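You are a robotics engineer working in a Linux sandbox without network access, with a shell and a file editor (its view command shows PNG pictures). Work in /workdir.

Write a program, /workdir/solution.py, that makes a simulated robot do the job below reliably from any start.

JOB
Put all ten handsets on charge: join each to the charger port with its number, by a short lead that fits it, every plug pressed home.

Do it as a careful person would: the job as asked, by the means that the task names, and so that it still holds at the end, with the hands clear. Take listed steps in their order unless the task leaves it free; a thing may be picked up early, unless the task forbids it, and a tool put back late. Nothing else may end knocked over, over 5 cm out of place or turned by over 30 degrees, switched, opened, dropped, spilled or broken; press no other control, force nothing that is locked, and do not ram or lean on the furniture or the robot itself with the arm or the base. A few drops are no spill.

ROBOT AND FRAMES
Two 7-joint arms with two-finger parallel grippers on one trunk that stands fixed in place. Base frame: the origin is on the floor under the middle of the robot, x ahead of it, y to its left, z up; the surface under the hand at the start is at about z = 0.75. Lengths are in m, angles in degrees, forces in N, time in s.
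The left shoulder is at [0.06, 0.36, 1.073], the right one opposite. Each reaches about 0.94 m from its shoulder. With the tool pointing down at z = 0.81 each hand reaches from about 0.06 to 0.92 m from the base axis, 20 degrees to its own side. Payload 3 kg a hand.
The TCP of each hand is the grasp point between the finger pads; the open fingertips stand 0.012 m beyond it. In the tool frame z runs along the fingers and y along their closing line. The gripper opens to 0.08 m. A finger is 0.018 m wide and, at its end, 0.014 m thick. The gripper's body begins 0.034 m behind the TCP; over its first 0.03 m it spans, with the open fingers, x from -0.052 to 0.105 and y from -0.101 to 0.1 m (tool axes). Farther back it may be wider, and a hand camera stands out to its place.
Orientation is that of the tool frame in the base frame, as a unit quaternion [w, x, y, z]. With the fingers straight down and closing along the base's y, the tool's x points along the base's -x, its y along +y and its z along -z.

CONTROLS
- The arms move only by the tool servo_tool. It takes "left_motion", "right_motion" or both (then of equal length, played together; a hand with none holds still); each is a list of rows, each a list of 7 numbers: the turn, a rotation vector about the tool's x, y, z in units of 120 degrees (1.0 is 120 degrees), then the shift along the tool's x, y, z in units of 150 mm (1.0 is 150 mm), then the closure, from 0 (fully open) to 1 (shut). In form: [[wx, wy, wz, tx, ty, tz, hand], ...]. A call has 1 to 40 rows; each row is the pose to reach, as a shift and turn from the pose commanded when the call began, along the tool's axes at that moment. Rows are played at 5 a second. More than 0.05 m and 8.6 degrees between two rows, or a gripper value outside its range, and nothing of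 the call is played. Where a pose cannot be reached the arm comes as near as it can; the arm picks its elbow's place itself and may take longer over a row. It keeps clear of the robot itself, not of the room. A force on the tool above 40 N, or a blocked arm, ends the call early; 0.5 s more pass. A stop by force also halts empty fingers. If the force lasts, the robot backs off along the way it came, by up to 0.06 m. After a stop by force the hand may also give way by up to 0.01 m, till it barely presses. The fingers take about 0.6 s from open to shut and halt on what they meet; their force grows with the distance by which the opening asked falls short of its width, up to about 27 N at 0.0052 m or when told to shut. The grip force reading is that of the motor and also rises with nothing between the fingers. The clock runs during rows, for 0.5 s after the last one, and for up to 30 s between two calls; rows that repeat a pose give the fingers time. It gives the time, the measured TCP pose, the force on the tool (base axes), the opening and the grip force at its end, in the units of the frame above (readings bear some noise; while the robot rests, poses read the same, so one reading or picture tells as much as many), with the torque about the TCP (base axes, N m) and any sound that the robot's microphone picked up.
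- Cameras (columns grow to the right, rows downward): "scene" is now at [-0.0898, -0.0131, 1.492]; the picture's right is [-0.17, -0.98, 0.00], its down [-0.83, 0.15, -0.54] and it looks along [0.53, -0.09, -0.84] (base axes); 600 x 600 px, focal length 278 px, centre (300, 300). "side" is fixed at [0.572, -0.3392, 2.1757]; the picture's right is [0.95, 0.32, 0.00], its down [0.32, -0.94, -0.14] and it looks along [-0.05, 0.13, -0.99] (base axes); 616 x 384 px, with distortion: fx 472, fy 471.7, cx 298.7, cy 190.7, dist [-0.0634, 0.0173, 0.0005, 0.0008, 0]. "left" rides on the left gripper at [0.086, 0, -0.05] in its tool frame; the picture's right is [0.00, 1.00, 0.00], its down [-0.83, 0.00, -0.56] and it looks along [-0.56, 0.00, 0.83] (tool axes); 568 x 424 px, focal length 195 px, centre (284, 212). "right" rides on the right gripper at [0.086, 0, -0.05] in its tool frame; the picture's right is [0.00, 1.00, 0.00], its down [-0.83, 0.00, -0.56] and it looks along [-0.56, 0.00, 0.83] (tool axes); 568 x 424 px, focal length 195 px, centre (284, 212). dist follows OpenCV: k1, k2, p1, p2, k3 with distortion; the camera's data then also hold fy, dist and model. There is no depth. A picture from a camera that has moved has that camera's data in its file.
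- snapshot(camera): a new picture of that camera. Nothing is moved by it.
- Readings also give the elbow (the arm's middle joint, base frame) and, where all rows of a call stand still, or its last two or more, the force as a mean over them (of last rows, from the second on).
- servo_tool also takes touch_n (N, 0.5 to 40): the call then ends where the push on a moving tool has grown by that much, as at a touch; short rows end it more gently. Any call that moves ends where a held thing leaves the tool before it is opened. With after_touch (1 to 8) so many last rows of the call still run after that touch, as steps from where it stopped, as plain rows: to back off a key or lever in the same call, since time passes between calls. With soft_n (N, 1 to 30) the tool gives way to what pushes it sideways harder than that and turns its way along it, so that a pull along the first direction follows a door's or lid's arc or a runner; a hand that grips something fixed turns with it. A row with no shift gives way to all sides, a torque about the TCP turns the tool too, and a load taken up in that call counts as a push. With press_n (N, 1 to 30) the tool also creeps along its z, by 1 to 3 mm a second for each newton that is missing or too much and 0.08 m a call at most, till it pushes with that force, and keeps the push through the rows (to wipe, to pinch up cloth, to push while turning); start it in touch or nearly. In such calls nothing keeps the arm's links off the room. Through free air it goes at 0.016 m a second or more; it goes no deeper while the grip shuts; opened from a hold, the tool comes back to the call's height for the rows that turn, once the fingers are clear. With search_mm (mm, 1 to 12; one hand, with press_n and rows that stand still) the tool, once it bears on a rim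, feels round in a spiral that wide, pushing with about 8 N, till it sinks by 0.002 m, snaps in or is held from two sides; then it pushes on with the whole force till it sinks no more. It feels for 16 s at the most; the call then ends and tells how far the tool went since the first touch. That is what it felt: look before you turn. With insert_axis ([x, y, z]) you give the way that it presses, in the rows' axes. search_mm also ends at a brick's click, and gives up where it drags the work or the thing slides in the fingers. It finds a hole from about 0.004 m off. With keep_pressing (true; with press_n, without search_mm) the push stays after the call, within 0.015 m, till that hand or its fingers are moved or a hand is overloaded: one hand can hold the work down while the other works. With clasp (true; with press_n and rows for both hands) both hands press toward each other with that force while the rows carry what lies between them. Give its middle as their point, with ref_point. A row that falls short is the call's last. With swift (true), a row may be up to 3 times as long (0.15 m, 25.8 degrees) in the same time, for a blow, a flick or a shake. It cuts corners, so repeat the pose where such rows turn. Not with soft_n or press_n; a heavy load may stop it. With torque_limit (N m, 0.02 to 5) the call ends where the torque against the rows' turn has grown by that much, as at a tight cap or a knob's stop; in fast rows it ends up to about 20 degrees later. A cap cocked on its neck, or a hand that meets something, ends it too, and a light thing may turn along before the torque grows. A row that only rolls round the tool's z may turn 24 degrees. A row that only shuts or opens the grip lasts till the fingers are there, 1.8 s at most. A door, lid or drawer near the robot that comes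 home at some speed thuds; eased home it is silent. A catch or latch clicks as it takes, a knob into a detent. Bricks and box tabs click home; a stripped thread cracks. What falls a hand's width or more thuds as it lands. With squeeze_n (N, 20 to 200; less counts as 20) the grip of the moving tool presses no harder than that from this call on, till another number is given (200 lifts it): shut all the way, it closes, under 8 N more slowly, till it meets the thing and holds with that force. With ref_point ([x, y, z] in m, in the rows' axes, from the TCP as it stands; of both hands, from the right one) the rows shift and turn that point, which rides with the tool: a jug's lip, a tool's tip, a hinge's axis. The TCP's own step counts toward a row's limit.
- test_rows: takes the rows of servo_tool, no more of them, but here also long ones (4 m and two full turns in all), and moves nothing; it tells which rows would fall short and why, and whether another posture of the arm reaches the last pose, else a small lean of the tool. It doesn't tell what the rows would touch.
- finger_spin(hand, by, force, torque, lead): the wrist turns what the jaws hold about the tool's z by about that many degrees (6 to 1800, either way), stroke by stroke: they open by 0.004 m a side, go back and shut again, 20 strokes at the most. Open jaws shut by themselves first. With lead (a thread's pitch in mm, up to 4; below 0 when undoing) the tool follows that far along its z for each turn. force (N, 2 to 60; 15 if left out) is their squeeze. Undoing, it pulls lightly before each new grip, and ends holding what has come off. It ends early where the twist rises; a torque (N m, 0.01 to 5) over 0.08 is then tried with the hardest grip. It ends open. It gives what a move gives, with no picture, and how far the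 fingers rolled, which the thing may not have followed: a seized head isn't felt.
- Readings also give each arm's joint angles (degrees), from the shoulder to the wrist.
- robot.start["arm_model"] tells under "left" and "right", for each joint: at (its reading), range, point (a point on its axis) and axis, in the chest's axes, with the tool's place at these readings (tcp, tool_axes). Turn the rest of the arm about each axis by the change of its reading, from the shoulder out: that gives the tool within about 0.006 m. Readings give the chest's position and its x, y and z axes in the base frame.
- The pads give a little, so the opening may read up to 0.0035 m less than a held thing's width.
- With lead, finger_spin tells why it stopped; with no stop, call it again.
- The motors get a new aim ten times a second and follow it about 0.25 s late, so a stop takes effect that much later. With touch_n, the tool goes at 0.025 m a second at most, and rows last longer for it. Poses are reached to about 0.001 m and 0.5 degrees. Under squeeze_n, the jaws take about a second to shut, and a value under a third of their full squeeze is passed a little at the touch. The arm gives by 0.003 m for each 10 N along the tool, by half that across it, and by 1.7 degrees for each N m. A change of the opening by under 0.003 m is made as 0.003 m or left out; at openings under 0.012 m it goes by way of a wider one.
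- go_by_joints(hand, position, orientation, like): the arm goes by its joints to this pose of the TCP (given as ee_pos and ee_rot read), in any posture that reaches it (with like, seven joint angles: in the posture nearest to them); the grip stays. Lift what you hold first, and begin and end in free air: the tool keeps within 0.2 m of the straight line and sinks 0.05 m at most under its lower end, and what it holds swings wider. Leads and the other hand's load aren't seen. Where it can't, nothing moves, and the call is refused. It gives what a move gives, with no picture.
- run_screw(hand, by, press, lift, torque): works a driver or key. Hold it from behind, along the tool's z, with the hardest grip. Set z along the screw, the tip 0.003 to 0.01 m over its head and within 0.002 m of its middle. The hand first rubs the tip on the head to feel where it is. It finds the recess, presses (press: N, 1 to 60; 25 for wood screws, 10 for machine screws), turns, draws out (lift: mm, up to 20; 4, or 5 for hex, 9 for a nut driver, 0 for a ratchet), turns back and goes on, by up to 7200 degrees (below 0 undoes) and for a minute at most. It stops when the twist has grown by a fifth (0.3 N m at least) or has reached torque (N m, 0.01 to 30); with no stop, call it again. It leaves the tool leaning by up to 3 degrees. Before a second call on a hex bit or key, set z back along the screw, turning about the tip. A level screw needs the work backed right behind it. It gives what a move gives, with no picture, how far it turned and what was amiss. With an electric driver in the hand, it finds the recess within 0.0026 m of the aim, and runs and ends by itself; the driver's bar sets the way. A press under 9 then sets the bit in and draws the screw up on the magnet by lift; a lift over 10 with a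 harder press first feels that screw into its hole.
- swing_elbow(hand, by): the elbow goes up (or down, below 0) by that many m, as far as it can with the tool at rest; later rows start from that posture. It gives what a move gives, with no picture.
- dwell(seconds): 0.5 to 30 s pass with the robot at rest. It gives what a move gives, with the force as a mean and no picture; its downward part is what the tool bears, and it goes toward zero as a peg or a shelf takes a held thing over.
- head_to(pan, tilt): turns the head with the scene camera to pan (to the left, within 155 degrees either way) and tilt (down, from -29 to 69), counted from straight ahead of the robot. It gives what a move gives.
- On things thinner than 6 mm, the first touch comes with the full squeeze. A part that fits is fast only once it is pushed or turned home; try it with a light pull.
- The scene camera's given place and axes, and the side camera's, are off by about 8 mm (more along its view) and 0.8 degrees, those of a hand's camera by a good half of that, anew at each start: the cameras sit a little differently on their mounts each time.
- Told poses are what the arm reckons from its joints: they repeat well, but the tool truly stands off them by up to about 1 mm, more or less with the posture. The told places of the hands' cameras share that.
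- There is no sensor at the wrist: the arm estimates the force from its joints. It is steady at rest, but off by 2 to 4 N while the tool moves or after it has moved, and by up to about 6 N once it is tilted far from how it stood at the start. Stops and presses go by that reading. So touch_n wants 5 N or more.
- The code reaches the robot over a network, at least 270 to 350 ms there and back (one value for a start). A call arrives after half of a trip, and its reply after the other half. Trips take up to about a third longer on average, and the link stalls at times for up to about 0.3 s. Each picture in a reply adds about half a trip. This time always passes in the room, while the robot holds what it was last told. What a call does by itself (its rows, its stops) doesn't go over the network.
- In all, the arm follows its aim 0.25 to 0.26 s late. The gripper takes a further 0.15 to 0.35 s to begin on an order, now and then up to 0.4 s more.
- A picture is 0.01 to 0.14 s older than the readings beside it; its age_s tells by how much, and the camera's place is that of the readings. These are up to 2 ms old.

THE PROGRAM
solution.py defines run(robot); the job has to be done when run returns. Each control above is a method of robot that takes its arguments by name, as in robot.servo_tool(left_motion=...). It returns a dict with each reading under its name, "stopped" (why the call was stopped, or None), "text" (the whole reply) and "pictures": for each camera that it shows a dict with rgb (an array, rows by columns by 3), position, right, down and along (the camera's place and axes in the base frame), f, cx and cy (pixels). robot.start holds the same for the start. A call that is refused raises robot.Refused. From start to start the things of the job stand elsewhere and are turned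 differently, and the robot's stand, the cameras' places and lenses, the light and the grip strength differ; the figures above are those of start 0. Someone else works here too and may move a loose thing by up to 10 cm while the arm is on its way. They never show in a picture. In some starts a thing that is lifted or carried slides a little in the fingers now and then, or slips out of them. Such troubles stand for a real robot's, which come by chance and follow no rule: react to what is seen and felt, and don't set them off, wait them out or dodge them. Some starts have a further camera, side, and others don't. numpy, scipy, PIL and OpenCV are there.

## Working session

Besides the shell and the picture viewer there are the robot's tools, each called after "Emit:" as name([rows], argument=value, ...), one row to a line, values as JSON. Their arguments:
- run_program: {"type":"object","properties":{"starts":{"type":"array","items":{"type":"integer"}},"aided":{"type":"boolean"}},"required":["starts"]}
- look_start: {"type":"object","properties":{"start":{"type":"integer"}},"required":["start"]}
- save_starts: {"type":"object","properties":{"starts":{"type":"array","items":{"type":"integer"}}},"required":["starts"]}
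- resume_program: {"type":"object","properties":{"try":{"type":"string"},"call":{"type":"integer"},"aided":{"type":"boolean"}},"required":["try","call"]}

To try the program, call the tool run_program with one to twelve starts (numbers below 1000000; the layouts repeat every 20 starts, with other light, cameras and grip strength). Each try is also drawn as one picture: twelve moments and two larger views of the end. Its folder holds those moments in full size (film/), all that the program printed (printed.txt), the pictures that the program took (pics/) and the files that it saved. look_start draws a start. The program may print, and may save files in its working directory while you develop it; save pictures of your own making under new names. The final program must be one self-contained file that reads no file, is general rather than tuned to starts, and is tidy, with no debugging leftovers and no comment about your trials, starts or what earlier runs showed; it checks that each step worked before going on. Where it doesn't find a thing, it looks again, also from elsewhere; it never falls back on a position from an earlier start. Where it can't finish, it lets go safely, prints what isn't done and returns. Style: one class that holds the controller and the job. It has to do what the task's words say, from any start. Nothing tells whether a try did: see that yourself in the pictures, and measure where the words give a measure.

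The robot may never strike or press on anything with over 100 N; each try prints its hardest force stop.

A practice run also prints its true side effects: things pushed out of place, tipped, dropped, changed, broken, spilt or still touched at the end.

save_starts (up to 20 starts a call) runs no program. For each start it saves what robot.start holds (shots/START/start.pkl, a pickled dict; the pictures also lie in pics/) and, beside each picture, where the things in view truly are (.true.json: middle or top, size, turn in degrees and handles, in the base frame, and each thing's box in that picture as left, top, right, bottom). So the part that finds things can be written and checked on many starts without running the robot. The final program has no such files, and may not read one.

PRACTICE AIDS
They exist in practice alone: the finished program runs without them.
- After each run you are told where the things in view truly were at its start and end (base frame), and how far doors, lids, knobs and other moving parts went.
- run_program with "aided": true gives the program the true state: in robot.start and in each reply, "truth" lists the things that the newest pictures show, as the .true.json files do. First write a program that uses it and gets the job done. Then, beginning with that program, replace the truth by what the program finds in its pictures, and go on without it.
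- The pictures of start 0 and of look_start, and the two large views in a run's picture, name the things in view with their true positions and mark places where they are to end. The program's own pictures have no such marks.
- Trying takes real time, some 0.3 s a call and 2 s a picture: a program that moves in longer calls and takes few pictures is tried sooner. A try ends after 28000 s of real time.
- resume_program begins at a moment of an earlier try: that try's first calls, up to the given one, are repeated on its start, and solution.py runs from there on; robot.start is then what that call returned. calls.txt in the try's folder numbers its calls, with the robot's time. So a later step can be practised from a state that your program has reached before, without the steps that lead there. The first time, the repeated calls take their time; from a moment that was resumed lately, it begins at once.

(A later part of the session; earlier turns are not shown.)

```bash
cd /workdir; sed -n 1,330p src/e_job.py
```

```text
    # ------------------------------------------------------------ finding and taking plugs

    def plugs_in(self, view, low, high, shapes, least=0.6):
        """The plugs that a view shows on the bench between two corners (u, v)."""
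        corners = np.array([self.place(u, v, 0) for u in (low[0], high[0]) for v in (low[1], high[1])])
        plan = plan_view(view, corners.min(0), corners.max(0), TABLE + 0.004, 0.001)
        points = self.local(plan.points.reshape(-1, 3))
        bench = (points[:, 0] > FRONT) & (points[:, 0] < BACK - 0.006) & (points[:, 1] > RIGHT + 0.006) & (points[:, 1] < LEFT)
        bench &= ~hidden(self.local(view.p), points, np.vstack([STATION, STANDING_PLUGS]))
        plan.seen &= bench.reshape(plan.seen.shape)
        if plan.seen.mean() < 0.05:
            return []
        mark_leads(plan)
        plugs = [plug for plug in find_plugs(plan, shapes, min(least, 0.5)) if plug.score > least + 0.09 * plug.on_edge]
        for plug in plugs:
            points = covered(plug)
            u, v, _ = self.local(points).T
            plug.covered = points[(u < 0.01) | (abs(v - CORD) > 0.008)]
        return plugs

    def scan(self, zone, search=0):
        """Look at a zone of the bench; each further search looks from somewhere else, and takes poorer matches."""
        hand, (u, v, z), lean, low, high = ZONES[zone]
        eye = self.place(u + (0, 0.02, -0.02)[search], v + (0, -0.06, 0.06)[search], z)
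        self.opening[hand] = PINCH
        self.travel(hand, self.within_reach(hand, camera_pose(eye, 180, lean)))
        self.loose[zone] = self.plugs_in(self.look(hand), low, high, shapes_of(COLOURS), 0.6 - 0.07 * search)
        self.changed.discard(zone)
        return self.loose[zone]

    def others(self, plug):
        """The known plugs of other leads than this one's."""
        return [other for plugs in self.loose.values() for other in plugs if not one_lead(plug, other)]

    def disturb(self, points):
        """Note that leads near these points may have been moved."""
        spots = self.local(points)[:, :2]
        self.changed |= {zone for zone, (*_, low, high) in ZONES.items()
                         if ((spots > np.array(low) - 0.02) & (spots < np.array(high) + 0.02)).all(1).any()}

    def forget(self, plug):
        """Note that a plug's lead is taken from where it lay."""
        ends = [plug] + [end for plugs in self.loose.values() for end in plugs if one_lead(plug, end)]
        self.loose = {zone: [p for p in plugs if all(np.linalg.norm(p.middle - end.middle) > 0.01 for end in ends)]
                      for zone, plugs in self.loose.items()}
        self.disturb(course(plug))

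    def look_closely(self, hand, plug, grip):
        """Bring the hand over a grip and find its plug anew from there, if that shows from there."""
        self.tried.append((plug, grip.pose))
        self.opening[hand] = PINCH
        self.travel(hand, raised(grip.pose, 0.075))
        self.tried[-1] = plug, None
        view, spot = self.look(hand), self.local(plug.middle)[:2]
        plugs = self.plugs_in(view, spot - 0.16, spot + 0.16, shapes_of([plug.colour]), min(0.5, plug.score - 0.1))
        plugs = [p for p in plugs if np.linalg.norm(p.middle - plug.middle) < 0.015]
        ends = plug.middle + np.outer([-0.03, 0.025], heading(plug.yaw))
        if not plugs and sample(view.clear, project(view, ends)).all():
            raise Setback('the plug is not where it was seen')
        return plugs[0] if plugs and plugs[0].score > 0.6 else plug

    def strain(self, hand, pose):
        """0 for a pose that the arm takes with ease, more near a joint's end or a wall, infinite out of reach."""
        found = posture(self.arms[hand], pose)
        if found is None or gap(self.local(found[1][4:6]), WALLS) < 0.075:
            return np.inf
        q, limits = found[0], self.arms[hand].limits
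        spare = np.minimum(q - limits[:, 0], limits[:, 1] - q) - [0, 0, 0, 5, 0, 0, 0]
        spare = min(spare.min(), q[3] - 22, 300 * self.elbow_room(found[1][3]))
        return np.inf if spare < 3 else max(0, 12 - spare) / 10

    def crowding(self, pose, opening=PINCH):
        """0 where a hand has room, more near the station or a finished lead, infinite where it would strike."""
        p, R = pose
        body, fingers = (self.local(p + points @ R.T) for points in (HAND_POINTS, finger_points(opening)))
        fixed = np.vstack([STATION, WALLS])
        room = gap(body, fixed)
        if body[:, 2].min() < TABLE + 0.01 or room < 0.005 or gap(fingers, fixed) < 0.003:
            return np.inf
        done = [slot for slot in self.slots if slot.ends_in]
        plugs = [[[-0.01, slot.v - 0.006, 0], [0.01, slot.v + 0.006, 0.82]] for slot in done]
        plugs += [[[0.068, slot.v - 0.006, 0], [0.086, slot.v + 0.006, slot.socket[2] + 0.035]] for slot in done]
        loops = [[[-0.012, slot.v - 0.03, 0], [0.09, slot.v + 0.03, 0.98]] for slot in done if slot.ends_in == 2]
        if gap(body, np.reshape(plugs, (-1, 2, 3))) < 0.003:
            return np.inf
        return max(0, 0.018 - room) / 0.006 + max(0, 0.025 - gap(body, np.reshape(loops, (-1, 2, 3)))) / 0.02

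    def trouble(self, hand, pose, top, opening=PINCH):
        """How awkward it is to bring a hand straight down to pose from the height top; infinite where it can't."""
        cost = self.crowding(pose, opening)
        return cost + (cost < np.inf and max(self.strain(hand, at_height(pose, z)) for z in (pose[0][2], 0.87, top)))

    def misses(self, plug):
        return sum(np.linalg.norm(plug.middle - other.middle) < 0.015 for other, _ in self.tried)

    def misgiving(self, plug, grip):
        """The cost of what lies under the fingers, and of having tried this grip before."""
        p, R = grip.pose
        return clutter(plug.plan, grip) + 3 * sum(np.linalg.norm(p - pose[0]) < 0.008 and angle_between(R, pose[1]) < 7
                                                  for _, pose in self.tried if pose)

    def plan_pick(self, hand, plug, top):
        """The cost of the grip that a plug can be passed on from (the front of its body, camera ahead), and that grip."""
        options = []
        for skew in (0, -12, 12, -24, 24):
            grip = pinch_at(plug.face + heading(plug.yaw + skew) * GRIP_AHEAD, plug.yaw, PLUGS[plug.kind][1] / 2, skew=skew)
            options.append((abs(skew) / 12 + self.misgiving(plug, grip) + self.trouble(hand, grip.pose, top), grip))
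        return min(options, key=lambda option: option[0])

    def plan_pinch(self, hands, plug, toward=0, length=0.22, near=None):
        """The cheapest of all grips on a plug or on this length of its cable, to lay it down pointing toward the
        left (1) or right (-1): (cost, hand, grip). Only upright fingers hold a cable."""
        skews = [0, -20, 20, -40, 40]
        options = [((skew / 28) ** 2 + abs(lean) / 25 + lift / 0.002,
                    pinch_at(plug.middle, plug.yaw, PLUGS[plug.kind][1] / 2, side, skew, lean, lift))
                   for side, skew, lean, lift in grid([0, 180], skews + [-52, 52, -62, 62], [0, -12, 10, 18, -28], [0, 0.003])
                   if not lift or abs(lean) < 15 and plug.kind != 'white']
        options += [(4 + len(self.tried) + 0.05 * i + (skew / 28) ** 2 + abs(lean) / 5,
                     pinch_at(np.r_[plug.cable[i, :2], 0], plug.cable[i, 2] + 180, 0.0035, side, skew, lean))
                    for i in range(3, min(len(plug.cable) - 2, int(length / CABLE_STEP)), 2)
                    for side, skew, lean in grid([0, 180], skews + [-55, 55, -69, 69], [0, -10, 10])]
        if near:
            options = [(cost + angle_between(near.pose[1], grip.pose[1]) / 45, grip) for cost, grip in options]
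        best = np.inf, None, None
        for cost, grip in sorted(options, key=lambda option: option[0]):
            if cost >= best[0]:
                break
            cost += self.misgiving(plug, grip)
            for hand in hands:
                # Each wrist lays a lead down best with its camera toward its own side.
                total = cost + 1.5 * (SIDE[hand] * toward * heading(grip.side)[0] < 0)
                total += 0.3 * (SIDE[hand] * self.local(grip.pose[0])[1] < 0)
                if total < best[0]:
                    total += self.trouble(hand, grip.pose, CARRY, grip.opening)
                    best = min(best, (total, hand, grip), key=lambda option: option[0])
        return best

    def pinch(self, hand, plug, grip):
        """Lower the hand to a grip on the bench, and shut it."""
        pose = grip.pose
        self.tried[-1] = plug, pose
        self.opening[hand] = grip.opening
        way = route(self.arms[hand], self.pose(hand), [], raised(pose, 0.075))
        if len(way) > 4:        # a long turn down here would sweep through the finished leads
            self.travel(hand, way[-1])
            way = []
        self.move({hand: way + [(*raised(pose, 0.02), 0.025)]})
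        self.move({hand: [(*raised(pose, 0.003), 0.004), (*pose, 0.002)]}, touch_n=14)
        if np.linalg.norm(self.pose(hand)[0] - pose[0]) > 0.004:
            raise Setback('the fingers did not get down to the bench')
        if self.grip(hand, 0) < 0.0004:
            raise Setback('the fingers shut on nothing')

    def grasp(self, plug, toward, length=0.22):
        """Take hold of a plug or its cable in any way; gives the hand and its grip."""
        cost, hand, grip = self.plan_pinch(HANDS, plug, toward, length)
        if grip:
            seen = self.look_closely(hand, plug, grip)
            new_cost, _, new_grip = self.plan_pinch([hand], seen, toward, length, grip)
            if new_cost < cost + 3 or np.linalg.norm(seen.middle - plug.middle) > 0.004:
                plug, grip = seen, new_grip
        if grip is None:
            raise Setback('the lead cannot be reached as it lies')
        self.pinch(hand, plug, grip)
        return hand, grip

    def pick(self, hand, plug, top):
        """Take a plug by the front of its body, ready to be passed on; False where a close look shows no room."""
        kind = plug.kind
        plug = self.look_closely(hand, plug, self.plan_pick(hand, plug, top)[1])
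        cost, grip = self.plan_pick(hand, plug, top)
        if cost > 8:
            return False
        self.pinch(hand, plug, grip)
        (p, R), width = self.pose(hand), self.width(hand)
        height = PLUGS[kind][2 if by_edges(kind, width) else 1]
        face = np.array([R[:, 0] @ (plug.face - p), 0, p[2] - TABLE - height / 2])
        self.held[hand] = Thing(kind=kind, face=face, along=X, width=width)
        askew = kind == 'wide' and PLUGS[kind][2] + 0.0005 < width < PLUGS[kind][1] - 0.002
        if askew or not holds(kind, width):
            raise Setback('the plug does not lie squarely in the fingers')
        return True

    def check_hold(self, hand):
        if abs(self.width(hand) - self.held[hand].width) > 0.0015:
            raise Setback('the plug has slipped')

    # ------------------------------------------------------------ carrying leads

    def drawing_way(self, hand):
        """The rising way that draws a lead out from under another, as far as the arm can follow it: beside the
        station outward and forward, before it toward the middle."""
        p, R = self.pose(hand)
        u, v, z = self.local(p)
        lane = np.sign(v) * np.clip(abs(v), 0.31, 0.38)
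        beside = u > 0.03 or u > -0.06 and abs(v) > 0.22
        corners = np.array([(u, v), (u, lane), (min(u, -0.04), lane)] if beside else [(u, v), (STRIP, 0.8 * v), (STRIP, -v)])
        gone = np.r_[0, np.cumsum(np.linalg.norm(np.diff(corners, axis=0), axis=1))]
        poses = [(self.place(*(np.interp(s, gone, column) for column in corners.T), z + 0.035 + 0.9 * s), R)
                 for s in np.arange(0.03, 0.28, 0.03)]
        return list(takewhile(lambda pose: self.strain(hand, pose) < 0.8, poses))

    def tangled(self, plug):
        """Whether another lead may lie across this one. Lifted on the spot, it would take that one along."""
        return len(plug.covered) or any(other.colour == plug.colour and contact(plug, other) for other in self.others(plug))

    def carry_to_front(self, hand, pose, tangled=False):
        """Lift a lead and bring it round the station to a pose in front."""
        arm = self.arms[hand]
        way = [(*raised(self.pose(hand), 0.035), 0.015), *(self.drawing_way(hand) if tangled else [])]
        u, v, _ = self.local(way[-1][0])
        start, via = at_height(way[-1], CARRY), []
        if u > -0.06:
            aside = max(np.sign(v) * max(abs(v), 0.29), RIGHT + 0.14)
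            start, via = (self.place(min(u, BACK - 0.14), aside, CARRY), start[1]), [self.place(STRIP, aside, CARRY)]
        way.append((*at_height(way[-1], max(way[-1][0][2], 0.99)), 0.035))

        def arched(near):       # the arm folds up too tightly unless it passes high before its own shoulder
            arch = min(0.41 - np.linalg.norm((near[0] - arm.points[0])[:2]), np.linalg.norm(near[0] - pose[0]))
            return raised(near, np.clip(arch, 0, 0.08))

        way.append((*arched(start), 0.04))
        turned_first = start[0], tool(tilt_and_yaw(arm, pose)[3])
        turn, rest = np.diff([tilt_and_yaw(arm, near)[3] for near in (start, turned_first, pose)])
        if SIDE[hand] * start[0][1] > 0.25 and abs(turn) > 60 and abs(rest) < 1:
            self.move({hand: way})      # a long turn before the shoulder would swing the elbow out to the wall
            way, start = [], turned_first
            self.swing_to(hand, arched(start))
        self.move({hand: way + [(*arched(near), 0.04) for near in route(arm, start, via, pose, 0.035)]})
        self.raise_elbow(hand)

    def plan_laying(self, hand, grip, spots, lying, rise, picker=None):
        """Where a hand begins and ends laying a lead down: at the cheapest of the spots (cost, point, heading) that
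        is clear of the points lying there and that the picker can get at, from so far over and beside it."""
        options = [(cost + max(0, 0.06 - distances(point[None], lying)[0]) / 0.01 + abs(lean - grip.lean) / 30,
                    point, yaw, lean) for cost, point, yaw in spots for lean in sorted({0, grip.lean})]
        best = np.inf, None, None
        for cost, point, yaw, lean in sorted(options, key=lambda option: option[0]):
            if cost >= best[0]:
                break
            end = raised(pinch_pose(point, yaw + grip.side, lean), 0.002 + grip.lift + 0.00035 * abs(lean - grip.lean))
            start = min(((end[0] + rise, tool(yaw + grip.side + turn, lean)) for turn in (0, -25, 25)),
                        key=lambda pose: self.strain(hand, pose))
            cost += self.trouble(hand, end, 0.8) + self.strain(hand, start)
            cost += min(3, self.strain(hand, (end[0] + rise / 2, end[1])))
            if picker:
                cost += min(8, self.trouble(picker, pinch_pose(point + heading(yaw) * 0.02, yaw, 0), CARRY))
            best = min(best, (cost, start, end), key=lambda option: option[0])
        if best[1] is None:
            raise Setback('there is no place to lay the lead')
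        return best[1:]

    def lay_down(self, hand, end):
        self.move({hand: route(self.arms[hand], self.pose(hand), [], raised(end, 0.02), 0.03)})
        with suppress(Setback):     # the lead may meet the bench early
            self.move({hand: [(*end, 0.005)]}, touch_n=14)
        self.grip(hand, self.width(hand) + 0.013)

    def plan_drag(self, hand, pose, plug, lying):
        """The shift that draws a lead along the bench to where there is room at its plug, keeping it clear of the
        points lying there, of the station and of the bench's edge."""
        def cost(shift):
            swept = np.vstack([course(plug)[::2] + shift * share for share in (0.4, 0.7, 1, 1)])
            u, v, z = self.local(swept).T
            return (max(0, gap(self.local(plug.middle[None] + shift), ROOMY)) / 0.02 + np.linalg.norm(shift) / 0.15
                    + min(3, (distances(swept, lying) < 0.015).sum() / 8) + 8 * (gap(np.c_[u, v, z], STATION) < 0.004)
                    + max(0, FRONT + 0.03 - u.min(), v.max() - LEFT) / 0.008)

        def trouble(shift):
            poses = [(pose[0] + shift * share, pose[1]) for share in (0.25, 0.5, 0.75, 1)]
            return max(self.crowding(p, 0.016) for p in poses) / 2 + 2 * max(self.strain(hand, p) for p in poses[1::2])

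        shifts = grid(np.arange(-0.2, 0.16, 0.025), np.arange(-0.2, 0.21, 0.025), [0])
        _, best = cheapest([(cost(shift), shift) for shift in shifts if 0.045 < np.linalg.norm(shift) < 0.22], trouble)
        if best is None:
            raise Setback('there is no room to draw the lead out')
        return best[0]

    def fetch(self, plug, picker):
        """Bring a lead to the front of the station and lay it along the charger, the wide plug toward the picker's
        side. A lead that can only be had by its cable is just drawn some way along the bench."""
        wide = plug.kind == 'wide'
        toward = SIDE[picker] if wide else -np.sign(self.local(plug.middle)[1])
        hand, grip = self.grasp(plug, toward)
        lying, tangled = np.vstack([np.zeros((0, 3)), *map(course, self.others(plug))]), self.tangled(plug)
        self.forget(plug)
        if self.width(hand) < 0.0045:
            p, R = raised(self.pose(hand), 0.02)
            shift = self.plan_drag(hand, (p, R), plug, lying)
            self.move({hand: [(p, R, 0.01), (p + shift, R, 0.025), (p + shift - Z * 0.012, R)]}, strict=False)
            self.grip(hand, 0.016)
            point = plug.middle + shift
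            self.disturb(course(plug) + shift)
        else:
            spots = [(abs(turn) / 50 + abs(v - toward * (0.05 if wide else 0.15)) / 0.3,
                      self.place(-0.125, v, 0), self.yaw + toward * (95 + turn))
                     for v, turn in grid(np.arange(-0.17, 0.3, 0.025), [0, 20, -25]) if v - toward * 0.3 < LEFT]
            rise = self.place(0.025, -toward * 0.2, CARRY - 0.045 - TABLE) - self.origin
            start, end = self.plan_laying(hand, grip, spots, lying, rise, wide and picker)
            self.carry_to_front(hand, start, tangled)
            self.lay_down(hand, end)
            far_end = end[0] - heading(self.yaw + 90) * toward * 0.25
            point = self.place(STRIP, 0.1, 0) if wide else far_end
            self.disturb(np.array([end[0], far_end]))
        spot = self.local(point)[:2]
        self.scan(min(ZONES, key=lambda zone: np.linalg.norm(spot - np.mean(ZONES[zone][3:], 0))))

    def take_lead(self, hand, colour):
        """End with the wide plug of a lead of this colour in the hand; gives whether that lay tangled.
        On edge, the two plugs of a lead look much alike, so such a plug is first laid down anew."""
        for fetches in range(8):
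            plug = self.choose_plug(colour)
            ready = plug.kind == 'wide' and (fetches > 1 or not plug.on_edge)
            if ready and self.plan_pick(hand, plug, CARRY)[0] < 3 + 0.5 * fetches and self.pick(hand, plug, CARRY):
                tangled = self.tangled(plug)
                self.forget(plug)
                return tangled
            self.fetch(plug, hand)
        raise Setback('no lead could be laid ready')

    def rank(self, plug):
        """Leads are taken from the front to the back: sooner where they lie in the way of the work or on top of a
        black lead, which is wanted early, and later where they lie under another or were tried in vain."""
        ends = [end for plugs in self.loose.values() for end in plugs if one_lead(plug, end)]
        u, v, _ = self.local(np.vstack([course(end) for end in (plug, *ends)])).T
        before, beside = ((u < -0.02) & (v > -0.11) & (v < 0.17)).any(), u[1] < -0.02 and v[1] > 0
        on_black = any(other.colour == 'black' and (distances(other.covered, course(plug)) < 0.005).any()
                       for other in self.others(plug))
        unready = plug.kind != 'wide' or plug.on_edge
```

```bash
cd /workdir; sed -n 331,640p src/e_job.py
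```

```text
        small_ones = sum(other.kind != 'wide' for other, _ in self.tried)
        return (u[1] - max(0.7 * before, 0.15 * beside, 0.3 * on_black) + 0.5 * (len(plug.covered) > 0)
                + (0.25 if before else 0.8) * unready + 0.3 * max(0, self.misses(plug) - 1)
                + 0.9 * small_ones * (plug.kind != 'wide') + 3 * max(0, 0.65 - plug.score))

    def choose_plug(self, colour):
        """A plug of this colour that a hand can get at, from a fresh look."""
        for search in range(3):
            for _ in range(len(ZONES) + 1):
                seen = [(self.rank(plug), zone, plug) for zone, plugs in self.loose.items() for plug in plugs
                        if plug.colour == colour]
                seen += [(0.3 if zone in self.loose and zone != 'front' else -1, zone, None)
                         for zone in ZONES if zone in self.changed]
                for _, zone, plug in sorted(seen, key=lambda entry: entry[0]):
                    if zone in self.changed:
                        self.scan(zone, search)
                        break
                    if self.plan_pinch(HANDS, plug)[0] < 15 + 5 * search:
                        return plug
                else:
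                    break
            self.loose, self.changed = {}, set(ZONES)
        raise Setback(f'no loose {colour} lead was found')

    # ------------------------------------------------------------ plugging in

    def plan_meeting(self, giver, options):
        """The giver's pose for the cheapest of the options (cost, place, heading and downward slope of its plug)."""
        held, taker, best = self.held[giver], OTHER[giver], (np.inf, None)
        for cost, point, yaw, slope in sorted(options, key=lambda option: option[0]):
            if cost >= best[0]:
                break
            R = tool(yaw, slope)
            pose = point - R @ held.face, R
            approach = taking_way(pose, held)
            for hand, near in ((taker, approach[-1][:2]), (taker, approach[0]), (giver, pose)):
                cost += self.crowding(near) + 3 * self.strain(hand, near) if cost < best[0] else 0
            best = min(best, (cost, pose), key=lambda option: option[0])
        if best[1] is None:
            raise Setback('the hands have no room to meet')
        return best[1]

    def hand_over(self, giver):
        """Pass the plug to the other hand, whose fingers then lie along it."""
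        taker, held = OTHER[giver], self.held[giver]
        self.check_hold(giver)
        waiting, *approach, last = taking_way(self.pose(giver), held)
        self.opening[taker] = PINCH
        self.swing_to(taker, self.within_reach(taker, at_height(waiting, max(waiting[0][2], HIGH))))
        self.move({taker: [waiting, *approach]})
        self.move({taker: [last]}, touch_n=10)
        self.check_hold(giver)
        width = self.grip(taker, 0)
        if not holds(held.kind, width) or held.kind == 'wide' and by_edges('wide', width):
            raise Setback('the plug was not taken over')
        (p, R), (q, S) = self.pose(giver), self.pose(taker)
        self.held[taker] = Thing(kind=held.kind, face=S.T @ (p + R @ held.face - q) * [1, 0, 1],
                                 along=unit(S.T @ R[:, 0] * [1, 0, 1]), width=width)
        self.held[giver], self.tried = None, []
        self.grip(giver, PINCH)
        away = p + R @ [0.025, 0, -0.06], R
        self.move({giver: [(p + R @ [0.015, 0, -0.01], R, 0.015), away, raised(away, 0.08)]}, strict=False)
        self.check_hold(taker)
        self.park(giver)

    def press(self, hand, poses, **how):
        """Press the held plug straight down through these poses; gives how far a search let it sink."""
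        reply = self.call('servo_tool', **{hand + '_motion': [self.row(hand, *pose) for pose in poses]},
                          insert_axis=(-self.pose(hand)[1][2]).tolist(), **how)
        if not reply['stopped']:        # the hand's aim still lies below it, by as much as the arm gave
            self.move({hand: [raised(self.pose(hand), 0.0004 * self.state[hand + '_force'][2])]})
        went = re.search(r'first touch.*\[.*,(.*)\]', reply['text'])
        return -float(went.group(1)) if went else 0.0

    def press_home(self, hand, hole, yaw):
        """Feel the held plug into the hole under it and press it till it snaps. One that jams on the way has slipped
        round between the pads: where the hole was felt tells how far, and it is rocked about that lean.
        Where no hole is felt, the next attempt allows for another slip."""
        held, snaps = self.held[hand], self.snaps
        tip, guesses = PLUGS[held.kind][3], list(SLIPS)
        for attempt in range(len(SLIPS)):
            slip = guesses.pop(0)
            self.check_hold(hand)
            seated = upright(held, hole, self.yaw + yaw, slip)
            self.move({hand: [(*raised(seated, tip + 0.005), 0.006)]})
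            sunk = self.press(hand, [self.pose(hand)] * 10, press_n=10 if attempt else 20, search_mm=5)
            p, R = self.pose(hand)
            off = seated[0] - p
            if self.snaps == snaps and sunk > 0.0015 and off[2] < 0.007 and abs(off @ R[:, 1]) < 0.0045:
                felt = np.clip(np.degrees(off @ heading(self.yaw + yaw) / TIP_LEVER), -14, 14)
                leans = np.r_[0, felt / 2, felt + 6 * np.sin(np.linspace(0, 2 * np.pi, 13))]
                self.press(hand, [turned((p, R), hole, R[:, 1], -lean) for lean in leans], press_n=22)
                if abs(felt) > 4:
                    guesses.insert(0, slip + felt)
            if self.snaps > snaps:
                return
            self.move({hand: [(*at_height(self.pose(hand), seated[0][2] + tip + 0.012), 0.005)]})
        raise Setback('the plug did not go home')

    def let_go(self, hand, back):
        """Open the fingers round a seated plug, draw them back from its cable by so much, and lift them away."""
        self.held[hand] = None
        self.grip(hand, 0.026)
        p, R = self.pose(hand)
        p = p - R[:, 0] * back
        clear = min([(p - R[:, 2] * 0.14, R), (p + Z * 0.14, R)], key=lambda pose: self.strain(hand, pose) > 0.6)
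        self.move({hand: [(p - R[:, 2] * 0.003, R, 0.01), (p - R[:, 2] * 0.04, R, 0.012), (*clear, 0.03)]}, strict=False)

    def trailing_way(self, hand, slot, held, u=-0.09):
        """The poses by which a hand trails its lead along the bench, from u, and brings the wide plug over a port."""
        way = [min((upright(held, self.place(du, slot.v + dv, z), self.yaw + 180, slip) for slip in (0, -10, -20)),
                   key=lambda pose: self.strain(hand, pose))
               for du, dv, z in ((u, 0.16, 1.03), (u / 2 - 0.02, 0.085, 0.925), (-0.04, 0.01, 0.82))]
        return way + [upright(held, slot.port + Z * 0.02, self.yaw + 180)]

    def taker(self, slot):
        """The hand that brings a wide plug to this slot's port: the left one, unless that is a strain on it."""
        def effort(hand):
            way = [min(3, self.strain(hand, pose)) for pose in self.trailing_way(hand, slot, wide_hold())]
            return 2 * self.strain(hand, upright(wide_hold(), slot.port, self.yaw + 180)) + np.mean(way)

        return min(HANDS, key=lambda hand: effort(hand) + 0.3 * (hand == 'right'))

    def seat_wide(self, hand, slot, u=-0.09):
        """Trail the held lead along the bench, from u, and press its wide plug into the port."""
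        start, *trail, over = self.trailing_way(hand, slot, self.held[hand], u)
        self.move({hand: route(self.arms[hand], self.pose(hand), [], start, 0.03)})
        self.raise_elbow(hand)
        self.move({hand: [(*pose, 0.025) for pose in trail] + [(*over, 0.015)]})
        self.press_home(hand, slot.port, 180)
        slot.ends_in = 1
        self.let_go(hand, 0)

    def plug_in_wide(self, slot):
        giver = OTHER[self.taker(slot)]
        tangled, side = self.take_lead(giver, slot.colour), SIDE[giver]
        options = [(abs(u + 0.1) / 0.03 + abs(y) / 0.05, self.place(u, 0, CARRY - 0.03) * [1, 0, 1] + Y * side * y,
                    side * 90, 45) for u, y in grid([-0.125, -0.1, -0.075], [0.06, 0.03, 0, -0.03])]
        self.carry_to_front(giver, self.plan_meeting(giver, options), tangled)
        self.hand_over(giver)
        self.seat_wide(OTHER[giver], slot)

    def lay_anew(self, slot, u):
        """Pull the wide plug out again and put it back, so that the lead's free end comes to lie elsewhere.
        It takes a deep grip, or the pull draws the plug out of the fingers."""
        hand, held = self.taker(slot), wide_hold(0.005)
        p, R = upright(held, slot.port, self.yaw + 180)
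        self.opening[hand] = 0.026
        self.travel(hand, self.within_reach(hand, (p - R[:, 2] * 0.12, R)))
        self.move({hand: [(p - R[:, 2] * 0.045, R, 0.025), (p, R, 0.005)]}, touch_n=14)
        held.width = self.grip(hand, 0)
        if not holds('wide', held.width) or by_edges('wide', held.width):
            slot.ends_in = int(held.width > 0.0004)
            self.let_go(hand, 0)
            raise Setback('the wide plug was not caught')
        slot.ends_in, self.held[hand], self.tried = 0, held, []
        start, middle, *_ = self.trailing_way(hand, slot, held, u)
        self.move({hand: [(p + Z * 0.025, R, 0.004), (*middle, 0.02), (*raised(start, 0.06), 0.03)]})
        self.seat_wide(hand, slot, u)

    def lay_out(self, slot, plug):
        """Move the free end of a lead in its port to a clear spot where it can be picked up."""
        marked = plug.plan.points[::3, ::3][plug.plan.marks[::3, ::3, 2] > 0.7]
        lying = marked[distances(marked, course(plug)) > 0.012]
        spots = [(abs(u + 0.115) / 0.05 + abs(v - 0.12) / 0.08 + abs(yaw - 105) / 50, self.place(u, slot.v + v, 0), self.yaw + yaw)
                 for u, v, yaw in grid([-0.15, -0.125, -0.1, -0.075], [0.04, 0.08, 0.12, 0.16], [85, 105, 130])
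                 if np.hypot(u, v) < 0.185]
        hand, grip = self.grasp(plug, 1, 0.04)
        start, end = self.plan_laying(hand, grip, spots, lying, Z * 0.05, 'left')
        lifted = raised(self.pose(hand), 0.05)
        self.move({hand: [(*lifted, 0.015)] + route(self.arms[hand], lifted, [], start, 0.025)})
        self.lay_down(hand, end)

    def find_free_end(self, slot):
        """The small plug of the lead in this slot's port, or None. Other leads may lie about there."""
        def doubt(plug):
            known = any(np.linalg.norm(plug.middle - p.middle) < 0.006 for plugs in self.loose.values() for p in plugs)
            loose = any((distances(course(plug), course(p)) < 0.004).sum() > 10 for p in seen if p.kind == 'wide')
            inward = (plug.face - slot.port) @ heading(plug.yaw) < 0
            return distances(slot.port[None], course(plug))[0] + 0.1 * inward + 0.15 * known + 0.3 * loose

        shapes = [(slot.colour, False, slot.colour), (slot.colour, True, slot.colour), ('wide', False, slot.colour)]
        for u, v in ((-0.12, 0.1), (-0.12, -0.03), (-0.1, 0.2)):
            self.opening['left'] = PINCH
            self.travel('left', self.within_reach('left', camera_pose(self.place(u, slot.v + v, 1.03), 180, -20)))
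            seen = self.plugs_in(self.look('left'), (FRONT, slot.v - 0.25), (0.05, slot.v + 0.3), shapes)
            ends = [p for p in seen if p.kind != 'wide' and np.linalg.norm(p.face - slot.port) < 0.29 and doubt(p) < 0.25]
            if ends:
                return min(ends, key=lambda plug: doubt(plug) - 0.3 * plug.score)
        return None

    def take_free_end(self, slot):
        for u in (None, None, -0.115, None, -0.065, None):
            plug = self.find_free_end(slot)
            if plug and self.plan_pick('left', plug, 0.9)[0] + 3 * self.misses(plug) < 6 and self.pick('left', plug, 0.9):
                return
            if plug and u is None and self.plan_pinch(HANDS, plug, 1, 0.04)[0] < 18:
                self.lay_out(slot, plug)
            else:
                self.lay_anew(slot, u or -0.09)
        raise Setback('the free end does not come to lie within reach')

    def meetings_near(self, slot):
        """Where a lead that is held by its port may change hands, with slack and its cable in line."""
        options = []
        for u, v, z, yaw, slope in grid([-0.12, -0.09, -0.06], [0.07, 0.1], [0.88, 0.91, 0.94], [90, 105, 120, 135], [45, 60]):
            span = np.linalg.norm([u, v, z - PORT_Z - 0.032] - tool(yaw, slope)[:, 0] * 0.032)
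            askew = abs(np.degrees(np.arctan2(v, u)) - yaw)
            if span < 0.185:
                options.append((span / 0.03 + askew / 40 + slope / 30, self.place(u, slot.v + v, z), self.yaw + yaw, slope))
        return options

    def plug_in_small(self, slot):
        self.take_free_end(slot)
        start = raised(self.pose('left'), 0.04)
        meeting = self.plan_meeting('left', self.meetings_near(slot))
        self.move({'left': [(*start, 0.015)] + route(self.arms['left'], start, [], meeting, 0.03)})
        self.hand_over('left')
        arm, held = self.arms['right'], self.held['right']
        yaw = 270 if slot.colour == 'white' and by_edges('white', held.width) else 180
        over = upright(held, self.place(-0.02, slot.v + 0.03, 0.945), self.yaw + max(yaw, 240))
        end = upright(held, np.r_[slot.socket[:2], 0.935], self.yaw + yaw)
        self.move({'right': route(arm, self.pose('right'), [], over, 0.03) + route(arm, over, [], end, 0.03)})
        self.press_home('right', slot.socket, yaw)
        slot.ends_in = 2
        self.let_go('right', 0.016)

    # ------------------------------------------------------------ the job

    def set_down(self, hand, slot):
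        """Lay what the hand holds on the bench in front of the charger. A plug that points along the fingers is let
        go aslant, with the cable hanging from the lower side: it could catch on a finger otherwise."""
        arm, held, side = self.arms[hand], self.held[hand], SIDE[hand]
        passed_on = held and held.along[2] > 0.5
        toward = 1 if slot.ends_in else -side if passed_on else side
        point = self.place(-0.125, slot.v + 0.12, 0) if slot.ends_in else self.place(STRIP, 0, 0) * X + Y * toward * 0.05
        ends = ([(point + Z * 0.82, tool(side * yaw, lean)) for lean in (45, 30, 15) for yaw in (90, 65)] if passed_on
                else [raised(pinch_pose(point, side * yaw, 0), 0.004) for yaw in (100, 130)])
        end = min(ends, key=lambda pose: self.strain(hand, pose))
        top = raised(end, 0.05) if slot.ends_in else at_height((end[0] - Y * toward * 0.18, end[1]), CARRY - 0.02)
        if passed_on or slot.ends_in:
            start = raised(self.pose(hand), 0.03)
            u, v, z = self.local(start[0])
            via = [self.place(-0.07, v + 0.04, max(z, 0.9))] if u > -0.04 else []
            self.move({hand: [(*start, 0.01)] + route(arm, start, via, top, 0.025)}, strict=False)
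        else:
            self.carry_to_front(hand, top)
        self.lay_down(hand, end)
        self.grip(hand, OPEN if passed_on else PINCH)

    def recover(self, slot):
        """After a setback: put down what is held, and take both hands out of the way."""
        for hand in sorted(HANDS, key=lambda hand: self.held[hand] is not None):
            with suppress(Setback):
                if self.opening[hand] == 0 and self.width(hand) > 0.001 and self.pose(hand)[0][2] > TABLE + 0.03:
                    if self.held[hand] or not self.held[OTHER[hand]]:
                        self.set_down(hand, slot)
            self.held[hand] = None
            with suppress(Setback):
                self.grip(hand, max(self.opening[hand], 0.026))
                p, R = self.pose(hand)
                if p[2] < 1.3:
                    self.move({hand: [(p - R[:, 2] * 0.09, R, 0.02)]}, strict=False)
            with suppress(Setback):
                self.park(hand)
        self.changed = set(ZONES)

    def order(self):
        """From the right, but each handset after the lower ones near it: its plug would be in the hand's way."""
        waiting, order = self.slots[::-1], []
        while waiting:
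            order.append(next(slot for slot in waiting if not any(
                abs(other.number - slot.number) <= 2 and other.socket[2] < slot.socket[2] - 0.01 for other in waiting)))
            waiting = [slot for slot in waiting if slot is not order[-1]]
        return order

    def connect(self, slot):
        for _ in range(6):
            try:
                if slot.ends_in == 0:
                    self.plug_in_wide(slot)
                if slot.ends_in == 1:
                    self.plug_in_small(slot)
                return
            except Setback as setback:
                print(f'handset {slot.number}: {setback}')
                self.recover(slot)

    def work(self):
        for _ in range(3):
            try:
                self.survey()
                break
            except Setback as setback:
                print(f'survey: {setback}')
        for _ in range(2):
            for slot in self.order():
                if slot.ends_in < 2:
                    self.connect(slot)
        for hand in HANDS:
            with suppress(Setback):
                self.park(hand)
        done = [slot.number for slot in self.slots if slot.ends_in == 2]
        missing = [number for number in range(1, COUNT + 1) if number not in done]
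        print(f'Not on charge: handsets {missing}.' if missing else 'All handsets are on charge.')
```

```bash
cd /workdir; dev/lg.sh 029_start3 110
```

```text
26 wide [<slot 9>]
44 fetch [<b wide 0.88 (0.312,-0.349) 118 c56> right]
61 pick [right <b wide 0.83 (0.306,-0.087) 265 c56> w152 w075 [801.1+]
87 pick [left <b black 0.65 (0.244,-0.198) 215 c28> w103 w105 [890.7+]
109 wide [<slot 10>]
118 pick [right <w wide 0.87 (0.316,-0.007) 237 c56> w152 w075 [800.1+]
146 pick [left <w white 0.84 (0.337,-0.166) 89 c44> w115 w118 [927.2+]
169 wide [<slot 7>]
176 fetch [<b wide 0.84 (0.457,-0.414) 74 c56> right]
192 pick [right <b wide 0.83 (0.300,0.009) 234 c23> w152 w075 [803.0+]
218 pick [left <b black 0.85 (0.312,-0.072) 91 c43> w103 w103 [896.6+]
241 wide [<slot 8>]
244 pick [right <w wide 0.86 (0.365,0.118) 273 c12> w152 w075 [799.5+]
270 pick [left <w white 0.86 (0.340,-0.091) 87 c44> w118 w120 [927.3+]
293 wide [<slot 5>]
300 fetch [<b wide 0.65 (0.609,-0.363) 58 c56> right]
   #308  p=[0.447, -0.5816, 0.7706] w=0.0020 F=[0.2, 0.4, 0.2]  heard: pop
313 pick [right <b wide 0.79 (0.485,-0.503) 63 c30> w152 w075 [799.6+]
342 pick [left <b black edge 0.83 (0.323,-0.003) 102 c26> w073 w073 [898.2+]
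365 wide [<slot 6>]
365 pick [right <w wide 0.62 (0.519,0.169) 285 c46>
371 !!! pick the plug does not lie squarely in the fingers
376 wide [<slot 6>]
384 fetch [<w wide 0.88 (0.553,0.089) 293 c56> right]
400 pick [right <w wide 0.88 (0.311,-0.027) 296 c20> w152 w075 [801.3+]
426 pick [left <w white 0.85 (0.340,-0.021) 93 c44> w120 w120 [926.5+]
449 wide [<slot 2>]
457 fetch [<b wide 0.86 (0.605,0.010) 291 c56> right]
470 fetch [<b wide 0.88 (0.566,0.105) 284 c56> right]
486 pick [right <b wide 0.89 (0.309,-0.035) 280 c23> w152 w075 [800.1+]
511 pick [left <b black 0.85 (0.346,0.130) 84 c56> w118 w118 [900.0+]
534 wide [<slot 4>]
542 fetch [<w wide 0.88 (0.360,-0.418) 98 c56> right]
559 pick [right <w wide 0.90 (0.308,0.015) 278 c38> w152 w075 [801.9+]
591 lay_anew [<slot 4> -0.090]
   #597  p=[0.3379, 0.0642, 1.1072] w=0.0088 F=[0.4, 0.5, 1.1]  heard: pop [805.7 2,1,1] [812.5 -3,2,2] [814.8 3,-1,-3] [R807.0+]
623 lay_anew [<slot 4> -0.090]
   #628  p=[0.3374, 0.0624, 1.1062] w=0.0080 F=[0.4, 1.4, 0.2]  heard: pop [799.1+]
638 pick [left <w white 0.70 (0.376,0.046) 190 c0> w--
641 lay_anew [<slot 4> -0.115]
   #646  p=[0.3138, 0.0628, 1.1086] w=0.0080 F=[0.5, 0.7, 0.4]  heard: pop [797.4+]
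656 pick [left <w white 0.73 (0.372,0.039) 192 c1> w--
659 lay_out [<slot 4> <w white 0.73 (0.372,0.039) 192 c1>]
673 pick [left <w white 0.85 (0.311,0.042) 141 c15> w118 w120 [929.0+]
694 wide [<slot 3>]
702 pick [right <w wide 0.88 (0.477,0.157) 281 c16> w155 w075 [805.9 -0,2,-1] [802.2 -1,1,-2] [R802.2] [806.2 0,2,-2] [R805.5]
734 !!! press_home the plug did not go home
735 set_down [left <slot 3>]
744 wide [<slot 3>]
747 fetch [<w wide 0.85 (0.337,-0.057) 26 c5> right]
764 pick [right <w wide 0.87 (0.318,-0.029) 323 c5> w152 w085 [801.5 -1,1,-7] [R798.7+]
792 pick [left <w white 0.86 (0.351,0.015) 208 c7> w112 w112 [925.5+]
814 wide [<slot 1>]
830 fetch [<w wide 0.74 (0.543,-0.473) 111 c56> right]
843 fetch [<w wide 0.93 (0.527,-0.469) 86 c56> right]
860 pick [right <w wide 0.90 (0.307,0.006) 260 c47> w152 w075 [801.6+]
886 lay_out [<slot 1> <w white 0.85 (0.318,0.140) 87 c23>]
903 pick [left <w white 0.83 (0.323,0.111) 101 c25> w125 w125 [934.4 -6,3,-2]
925 !!! press_home the plug has slipped
926 set_down [right <slot 1>]
938 lay_out [<slot 1> <w white edge 0.84 (0.394,0.064) 22 c44>]
953 lay_out [<slot 1> <w white edge 0.85 (0.385,0.102) 12 c44>]
968 lay_anew [<slot 1> -0.115]
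   #973  p=[0.315, 0.1784, 1.1079] w=0.0088 F=[-0.8, 1.0, 1.1]  heard: pop [798.4+]
983 lay_out [<slot 1> <w white edge 0.93 (0.309,0.144) 233 c40>]
1000 pick [left <w white 0.81 (0.303,0.073) 147 c38> w115 w057 [930.1+]
```

```bash
cd /workdir; dev/lg.sh 029_start12 110
```

```text
26 wide [<slot 9>]
44 fetch [<b wide 0.76 (0.367,-0.347) 98 c56> right]
62 pick [right <b wide 0.85 (0.399,-0.165) 245 c24> w150 w071 [799.1+]
88 pick [left <b black 0.88 (0.414,-0.139) 89 c44> w100 w100 [896.5+]
111 wide [<slot 10>]
119 pick [right <w wide 0.78 (0.387,0.022) 267 c56> w151 w071 [800.6+]
145 pick [left <w white 0.90 (0.422,-0.155) 97 c44> w111 w111 [927.0+]
168 wide [<slot 7>]
171 fetch [<b wide 0.74 (0.716,-0.432) 102 c56> right]
   #177  p=[0.7209, -0.4432, 0.7706] w=0.0479 F=[0.7, 0.5, 0.6] STOP  8 (right hand): the arm was blocked (forearm on 
177 !!! fetch the fingers did not get down to the bench
182 wide [<slot 7>]
189 fetch [<b wide 0.76 (0.716,-0.432) 102 c56> right]
   #200  p=[0.4244, 0.0093, 1.0049] w=0.0000 F=[0.9, 0.3, 0.9] STOP  3 (right hand): the held thing left the tool
200 !!! fetch stopped in row 3 (right hand): the held thing left the tool; the commanded pose is now the measured 
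   #201  p=[0.3601, 0.3999, 1.4002] w=0.0321 F=[-0.7, -0.6, -0.4]  heard: thud, thud, thud
204 wide [<slot 7>]
223 fetch [<b wide 0.75 (0.550,-0.451) 105 c25> right]
230 !!! fetch the fingers shut on nothing
235 wide [<slot 7>]
254 fetch [<b wide 0.64 (0.568,-0.430) 90 c56> right]
271 pick [right <b wide 0.72 (0.411,-0.170) 275 c56> w146 w071 [799.4+]
297 pick [left <b black 0.85 (0.411,-0.084) 87 c23> w100 w100 [896.3+]
320 wide [<slot 8>]
323 fetch [<w wide 0.94 (0.616,0.110) 278 c56> right]
340 pick [right <w wide 0.87 (0.410,-0.113) 280 c56> w146 w071 [800.6+]
366 pick [left <w white 0.90 (0.436,-0.093) 90 c43> w109 w111 [930.7 -5,-5,-3] [917.7 -1,5,-15] [929.0 -4,1,-3] [R924.4+]
399 wide [<slot 5>]
407 fetch [<b wide 0.90 (0.619,0.180) 263 c25> right]
423 pick [right <b wide 0.81 (0.407,-0.110) 272 c56> w150 w071 [799.6+]
449 pick [left <b black 0.90 (0.440,0.025) 88 c43> w100 w100 [898.4+]
472 wide [<slot 6>]
475 pick [right <w wide 0.81 (0.487,0.155) 253 c5> w151 w071 [798.5+]
501 pick [left <w white 0.89 (0.441,-0.016) 87 c44> w117 w121 [926.8+]
524 wide [<slot 2>]
583 fetch [<b black edge 0.60 (0.559,-0.372) 164 c41> right]
590 !!! fetch the fingers shut on nothing
595 wide [<slot 2>]
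654 fetch [<b black edge 0.67 (0.782,-0.382) 0 c41> right]
661 !!! fetch the fingers shut on nothing
666 wide [<slot 2>]
725 fetch [<b wide edge 0.56 (0.556,-0.369) 160 c42> right]
732 !!! fetch the fingers shut on nothing
737 wide [<slot 2>]
796 fetch [<b wide edge 0.57 (0.556,-0.369) 160 c42> right]
803 !!! fetch the fingers shut on nothing
808 wide [<slot 2>]
867 fetch [<b black edge 0.65 (0.782,-0.381) 1 c41> right]
874 !!! fetch the fingers shut on nothing
879 wide [<slot 2>]
```

```bash
cd /workdir; sed -n '/^#293 /,/^#315 /p' runs/029_start3/log.txt | cut -c1-260; grep -n "STOP" runs/029_start3/log.txt | grep -v "sank\|snap" | cut -c1-330; cat tmp/x3.py; ls runs/029_start3 | head -5; ls runs/029_start3/pics | sed -n 55,75p
```

```text
#293 t=666.5 r=717 snaps camer=right 
< VERDICT 9w:790/2 9r:883/0 10w:790/0 10n:914/0
> plug_in_wide [<slot 5>]
>> take_lead [right black]
>>> choose_plug [black]
>>>> scan [front 0]
#294 t=670.7 r=719 go_by hand=right | p=[0.3961, -0.0533, 1.0597] w=0.0262 F=[-2.3, -0.7, -2.5] q=[28, -6, 9, 125, 13, 77, 32] 
#295 t=672.2 r=719 servo right=3 | p=[0.395, -0.055, 0.9436] w=0.0323 F=[-2.0, -0.3, -1.7] q=[28, 3, 10, 133, 13, 60, 30] 
#296 t=672.2 r=720 snaps camer=right 
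<<<< scan [] [None None]
>>>> scan [right back 0]
#297 t=674.3 r=721 servo right=3 | p=[0.3952, -0.0545, 1.0606] w=0.0323 F=[-0.5, 1.3, -0.2] q=[28, -6, 10, 125, 13, 77, 32] 
#298 t=676.5 r=722 go_by hand=right | p=[0.5598, -0.4447, 1.0599] w=0.0323 F=[-0.6, 0.0, -3.5] q=[-7, -6, -2, 128, 0, 59, -9] 
#299 t=678.2 r=723 servo right=4 | p=[0.5924, -0.4426, 0.9507] w=0.0323 F=[-1.5, 0.3, 0.5] q=[-7, 8, -2, 128, 0, 44, -9] 
#300 t=678.2 r=723 snaps camer=right 
<<<< scan [<w wide 0.93 (0.5450,-0.4728) 109 c56> <w white 0.84 (0.5843,-0.4587) 111 c56> <b black edge 0.74 (0.6469,-0.3792) 60 c56> <b wide 0.65 (0.6092,-0.3631) 58 c56>] [None None]
<<< choose_plug <b wide 0.65 (0.6092,-0.3631) 58 c56> [None None]
>>> fetch [<b wide 0.65 (0.6092,-0.3631) 58 c56> right]
>>>> look_closely [right <b wide 0.65 (0.6092,-0.3631) 58 c56> <>]
#301 t=684.8 r=730 servo right=4 | p=[0.5592, -0.4427, 1.0597] w=0.0323 F=[0.1, 0.6, -1.6] q=[-7, -6, -2, 128, 0, 58, -9] 
#302 t=688.5 r=732 go_by hand=right | p=[0.5595, -0.4306, 1.0594] w=0.0323 F=[-0.7, 0.5, -1.3] q=[-12, -7, 4, 128, 1, 59, 103] 
#303 t=690.6 r=733 servo right=6 | p=[0.57, -0.4309, 0.8393] w=0.0323 F=[-0.5, 0.3, 1.1] q=[-6, 18, -2, 134, 2, 28, 102] 
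#304 t=690.6 r=733 snaps camer=right 
<<<< look_closely <b wide 0.62 (0.6150,-0.3553) 59 c56> [None None]
#305 t=694.4 r=737 servo right=4 | p=[0.5708, -0.4322, 0.783] w=0.0163 F=[-0.4, 1.2, -1.2] q=[-6, 26, -2, 133, 2, 21, 102] 
#306 t=696.6 r=739 servo touch=14 right=7 | p=[0.5718, -0.4307, 0.7632] w=0.0163 F=[-1.1, 1.4, -1.3] q=[-6, 30, -2, 132, 2, 19, 102] 
#307 t=698.1 r=741 servo right=1 | p=[0.5716, -0.4306, 0.7625] w=0.0020 F=[-1.0, 1.2, -1.8] q=[-6, 30, -2, 132, 2, 19, 102] 
#308 t=702.1 r=749 servo right=12 | p=[0.447, -0.5816, 0.7706] w=0.0020 F=[0.2, 0.4, 0.2] q=[-27, 22, -2, 146, 3, 12, 79]  heard: pop
#309 t=703.6 r=750 servo right=1 | p=[0.4471, -0.5815, 0.7704] w=0.0160 F=[0.3, 0.1, 0.3] q=[-27, 22, -2, 146, 3, 12, 79] 
>>>> scan [right front]
#310 t=706.4 r=752 servo right=9 | p=[0.4469, -0.5194, 1.0606] w=0.0320 F=[-1.7, 1.2, -1.8] q=[-24, -22, 1, 143, 0, 58, 88] 
#311 t=709.7 r=753 go_by hand=right | p=[0.4349, -0.4438, 1.0599] w=0.0320 F=[-1.4, 1.2, -0.7] q=[-8, -16, -3, 135, -4, 80, -9] 
#312 t=711.2 r=754 servo right=3 | p=[0.4353, -0.4441, 0.9335] w=0.0320 F=[-1.6, -0.6, 0.3] q=[-8, -4, -3, 144, -4, 61, -8] 
#313 t=711.2 r=754 snaps camer=right 
<<<< scan [<w wide 0.89 (0.3602,-0.4184) 98 c56> <w white 0.86 (0.3997,-0.4132) 97 c56> <b wide 0.79 (0.4853,-0.5036) 63 c30>] [None None]
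>>> choose_plug [black]
<<< choose_plug <b wide 0.79 (0.4853,-0.5036) 63 c30> [None None]
>>> pick [right <b wide 0.79 (0.4853,-0.5036) 63 c30> 1.090]
>>>> look_closely [right <b wide 0.79 (0.4853,-0.5036) 63 c30> <>]
#314 t=715.0 r=757 servo right=3 | p=[0.4354, -0.4438, 1.0595] w=0.0320 F=[-0.9, 0.3, -0.2] q=[-8, -16, -3, 135, -4, 80, -9] 
#315 t=718.6 r=759 go_by hand=right | p=[0.4862, -0.5023, 1.0595] w=0.0320 F=[-1.5, 1.2, -1.5] q=[-16, -16, -2, 138, -1, 58, 99] 
884:#602 t=1376.9 r=1462 servo left_=10 press=20 searc=5 | p=[0.4309, -0.0947, 0.8057] w=0.0083 F=[-2.4, -2.3, 5.4] q=[46, 30, 4, 122, -52, 24, 97] STOP  10 (left hand): the force on the tool passed its limit at 91 N (the readings are from after the stop) the left : [0.0025, 0.0013, 0.0013]
exec(open('/workdir/dev/off.py').read())
# x3.py run lo hi [tags] : plan views with detections
run=sys.argv[1]; lo,hi=int(sys.argv[2]),int(sys.argv[3]); tag=sys.argv[4] if len(sys.argv)>4 else 'scan'
s=int(run.split('start')[1])%20; ims=[]
for v in views(run,tag):
    if not lo<=v.n<=hi: continue
    j=job(v,s); e=j.local(v.p)
    low,high=(max(FRONT-0.02,e[0]-0.2),e[1]-0.27),(min(BACK,max(FRONT-0.02,e[0]-0.2)+0.28),e[1]+0.27)
    P=j.plugs_in(v,low,high,shapes_of(COLOURS))
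    if P: im=draw(P[0].plan,P,1.0)
    else:
        c=np.array([j.place(a,b,0) for a in (low[0],high[0]) for b in (low[1],high[1])]); im=plan_view(v,c.min(0),c.max(0),0.754,0.001).rgb
    cv2.putText(im,'%d v%.2f'%(v.n,e[1]),(4,16),0,0.55,(255,255,0),2); ims.append(im)
tile(ims[:15],3)
calls.txt
film
film.png
log.txt
pics
1037_left.json
1037_left.png
103_left.json
103_left.png
1045_left.json
1045_left.png
1053_left.json
1053_left.png
1058_right.json
1058_right.png
1070_left.json
1070_left.png
1073_left.json
1073_left.png
1087_right.json
1087_right.png
1092_right.json
1092_right.png
1095_scene.json
1095_scene.png
111_left.json
```

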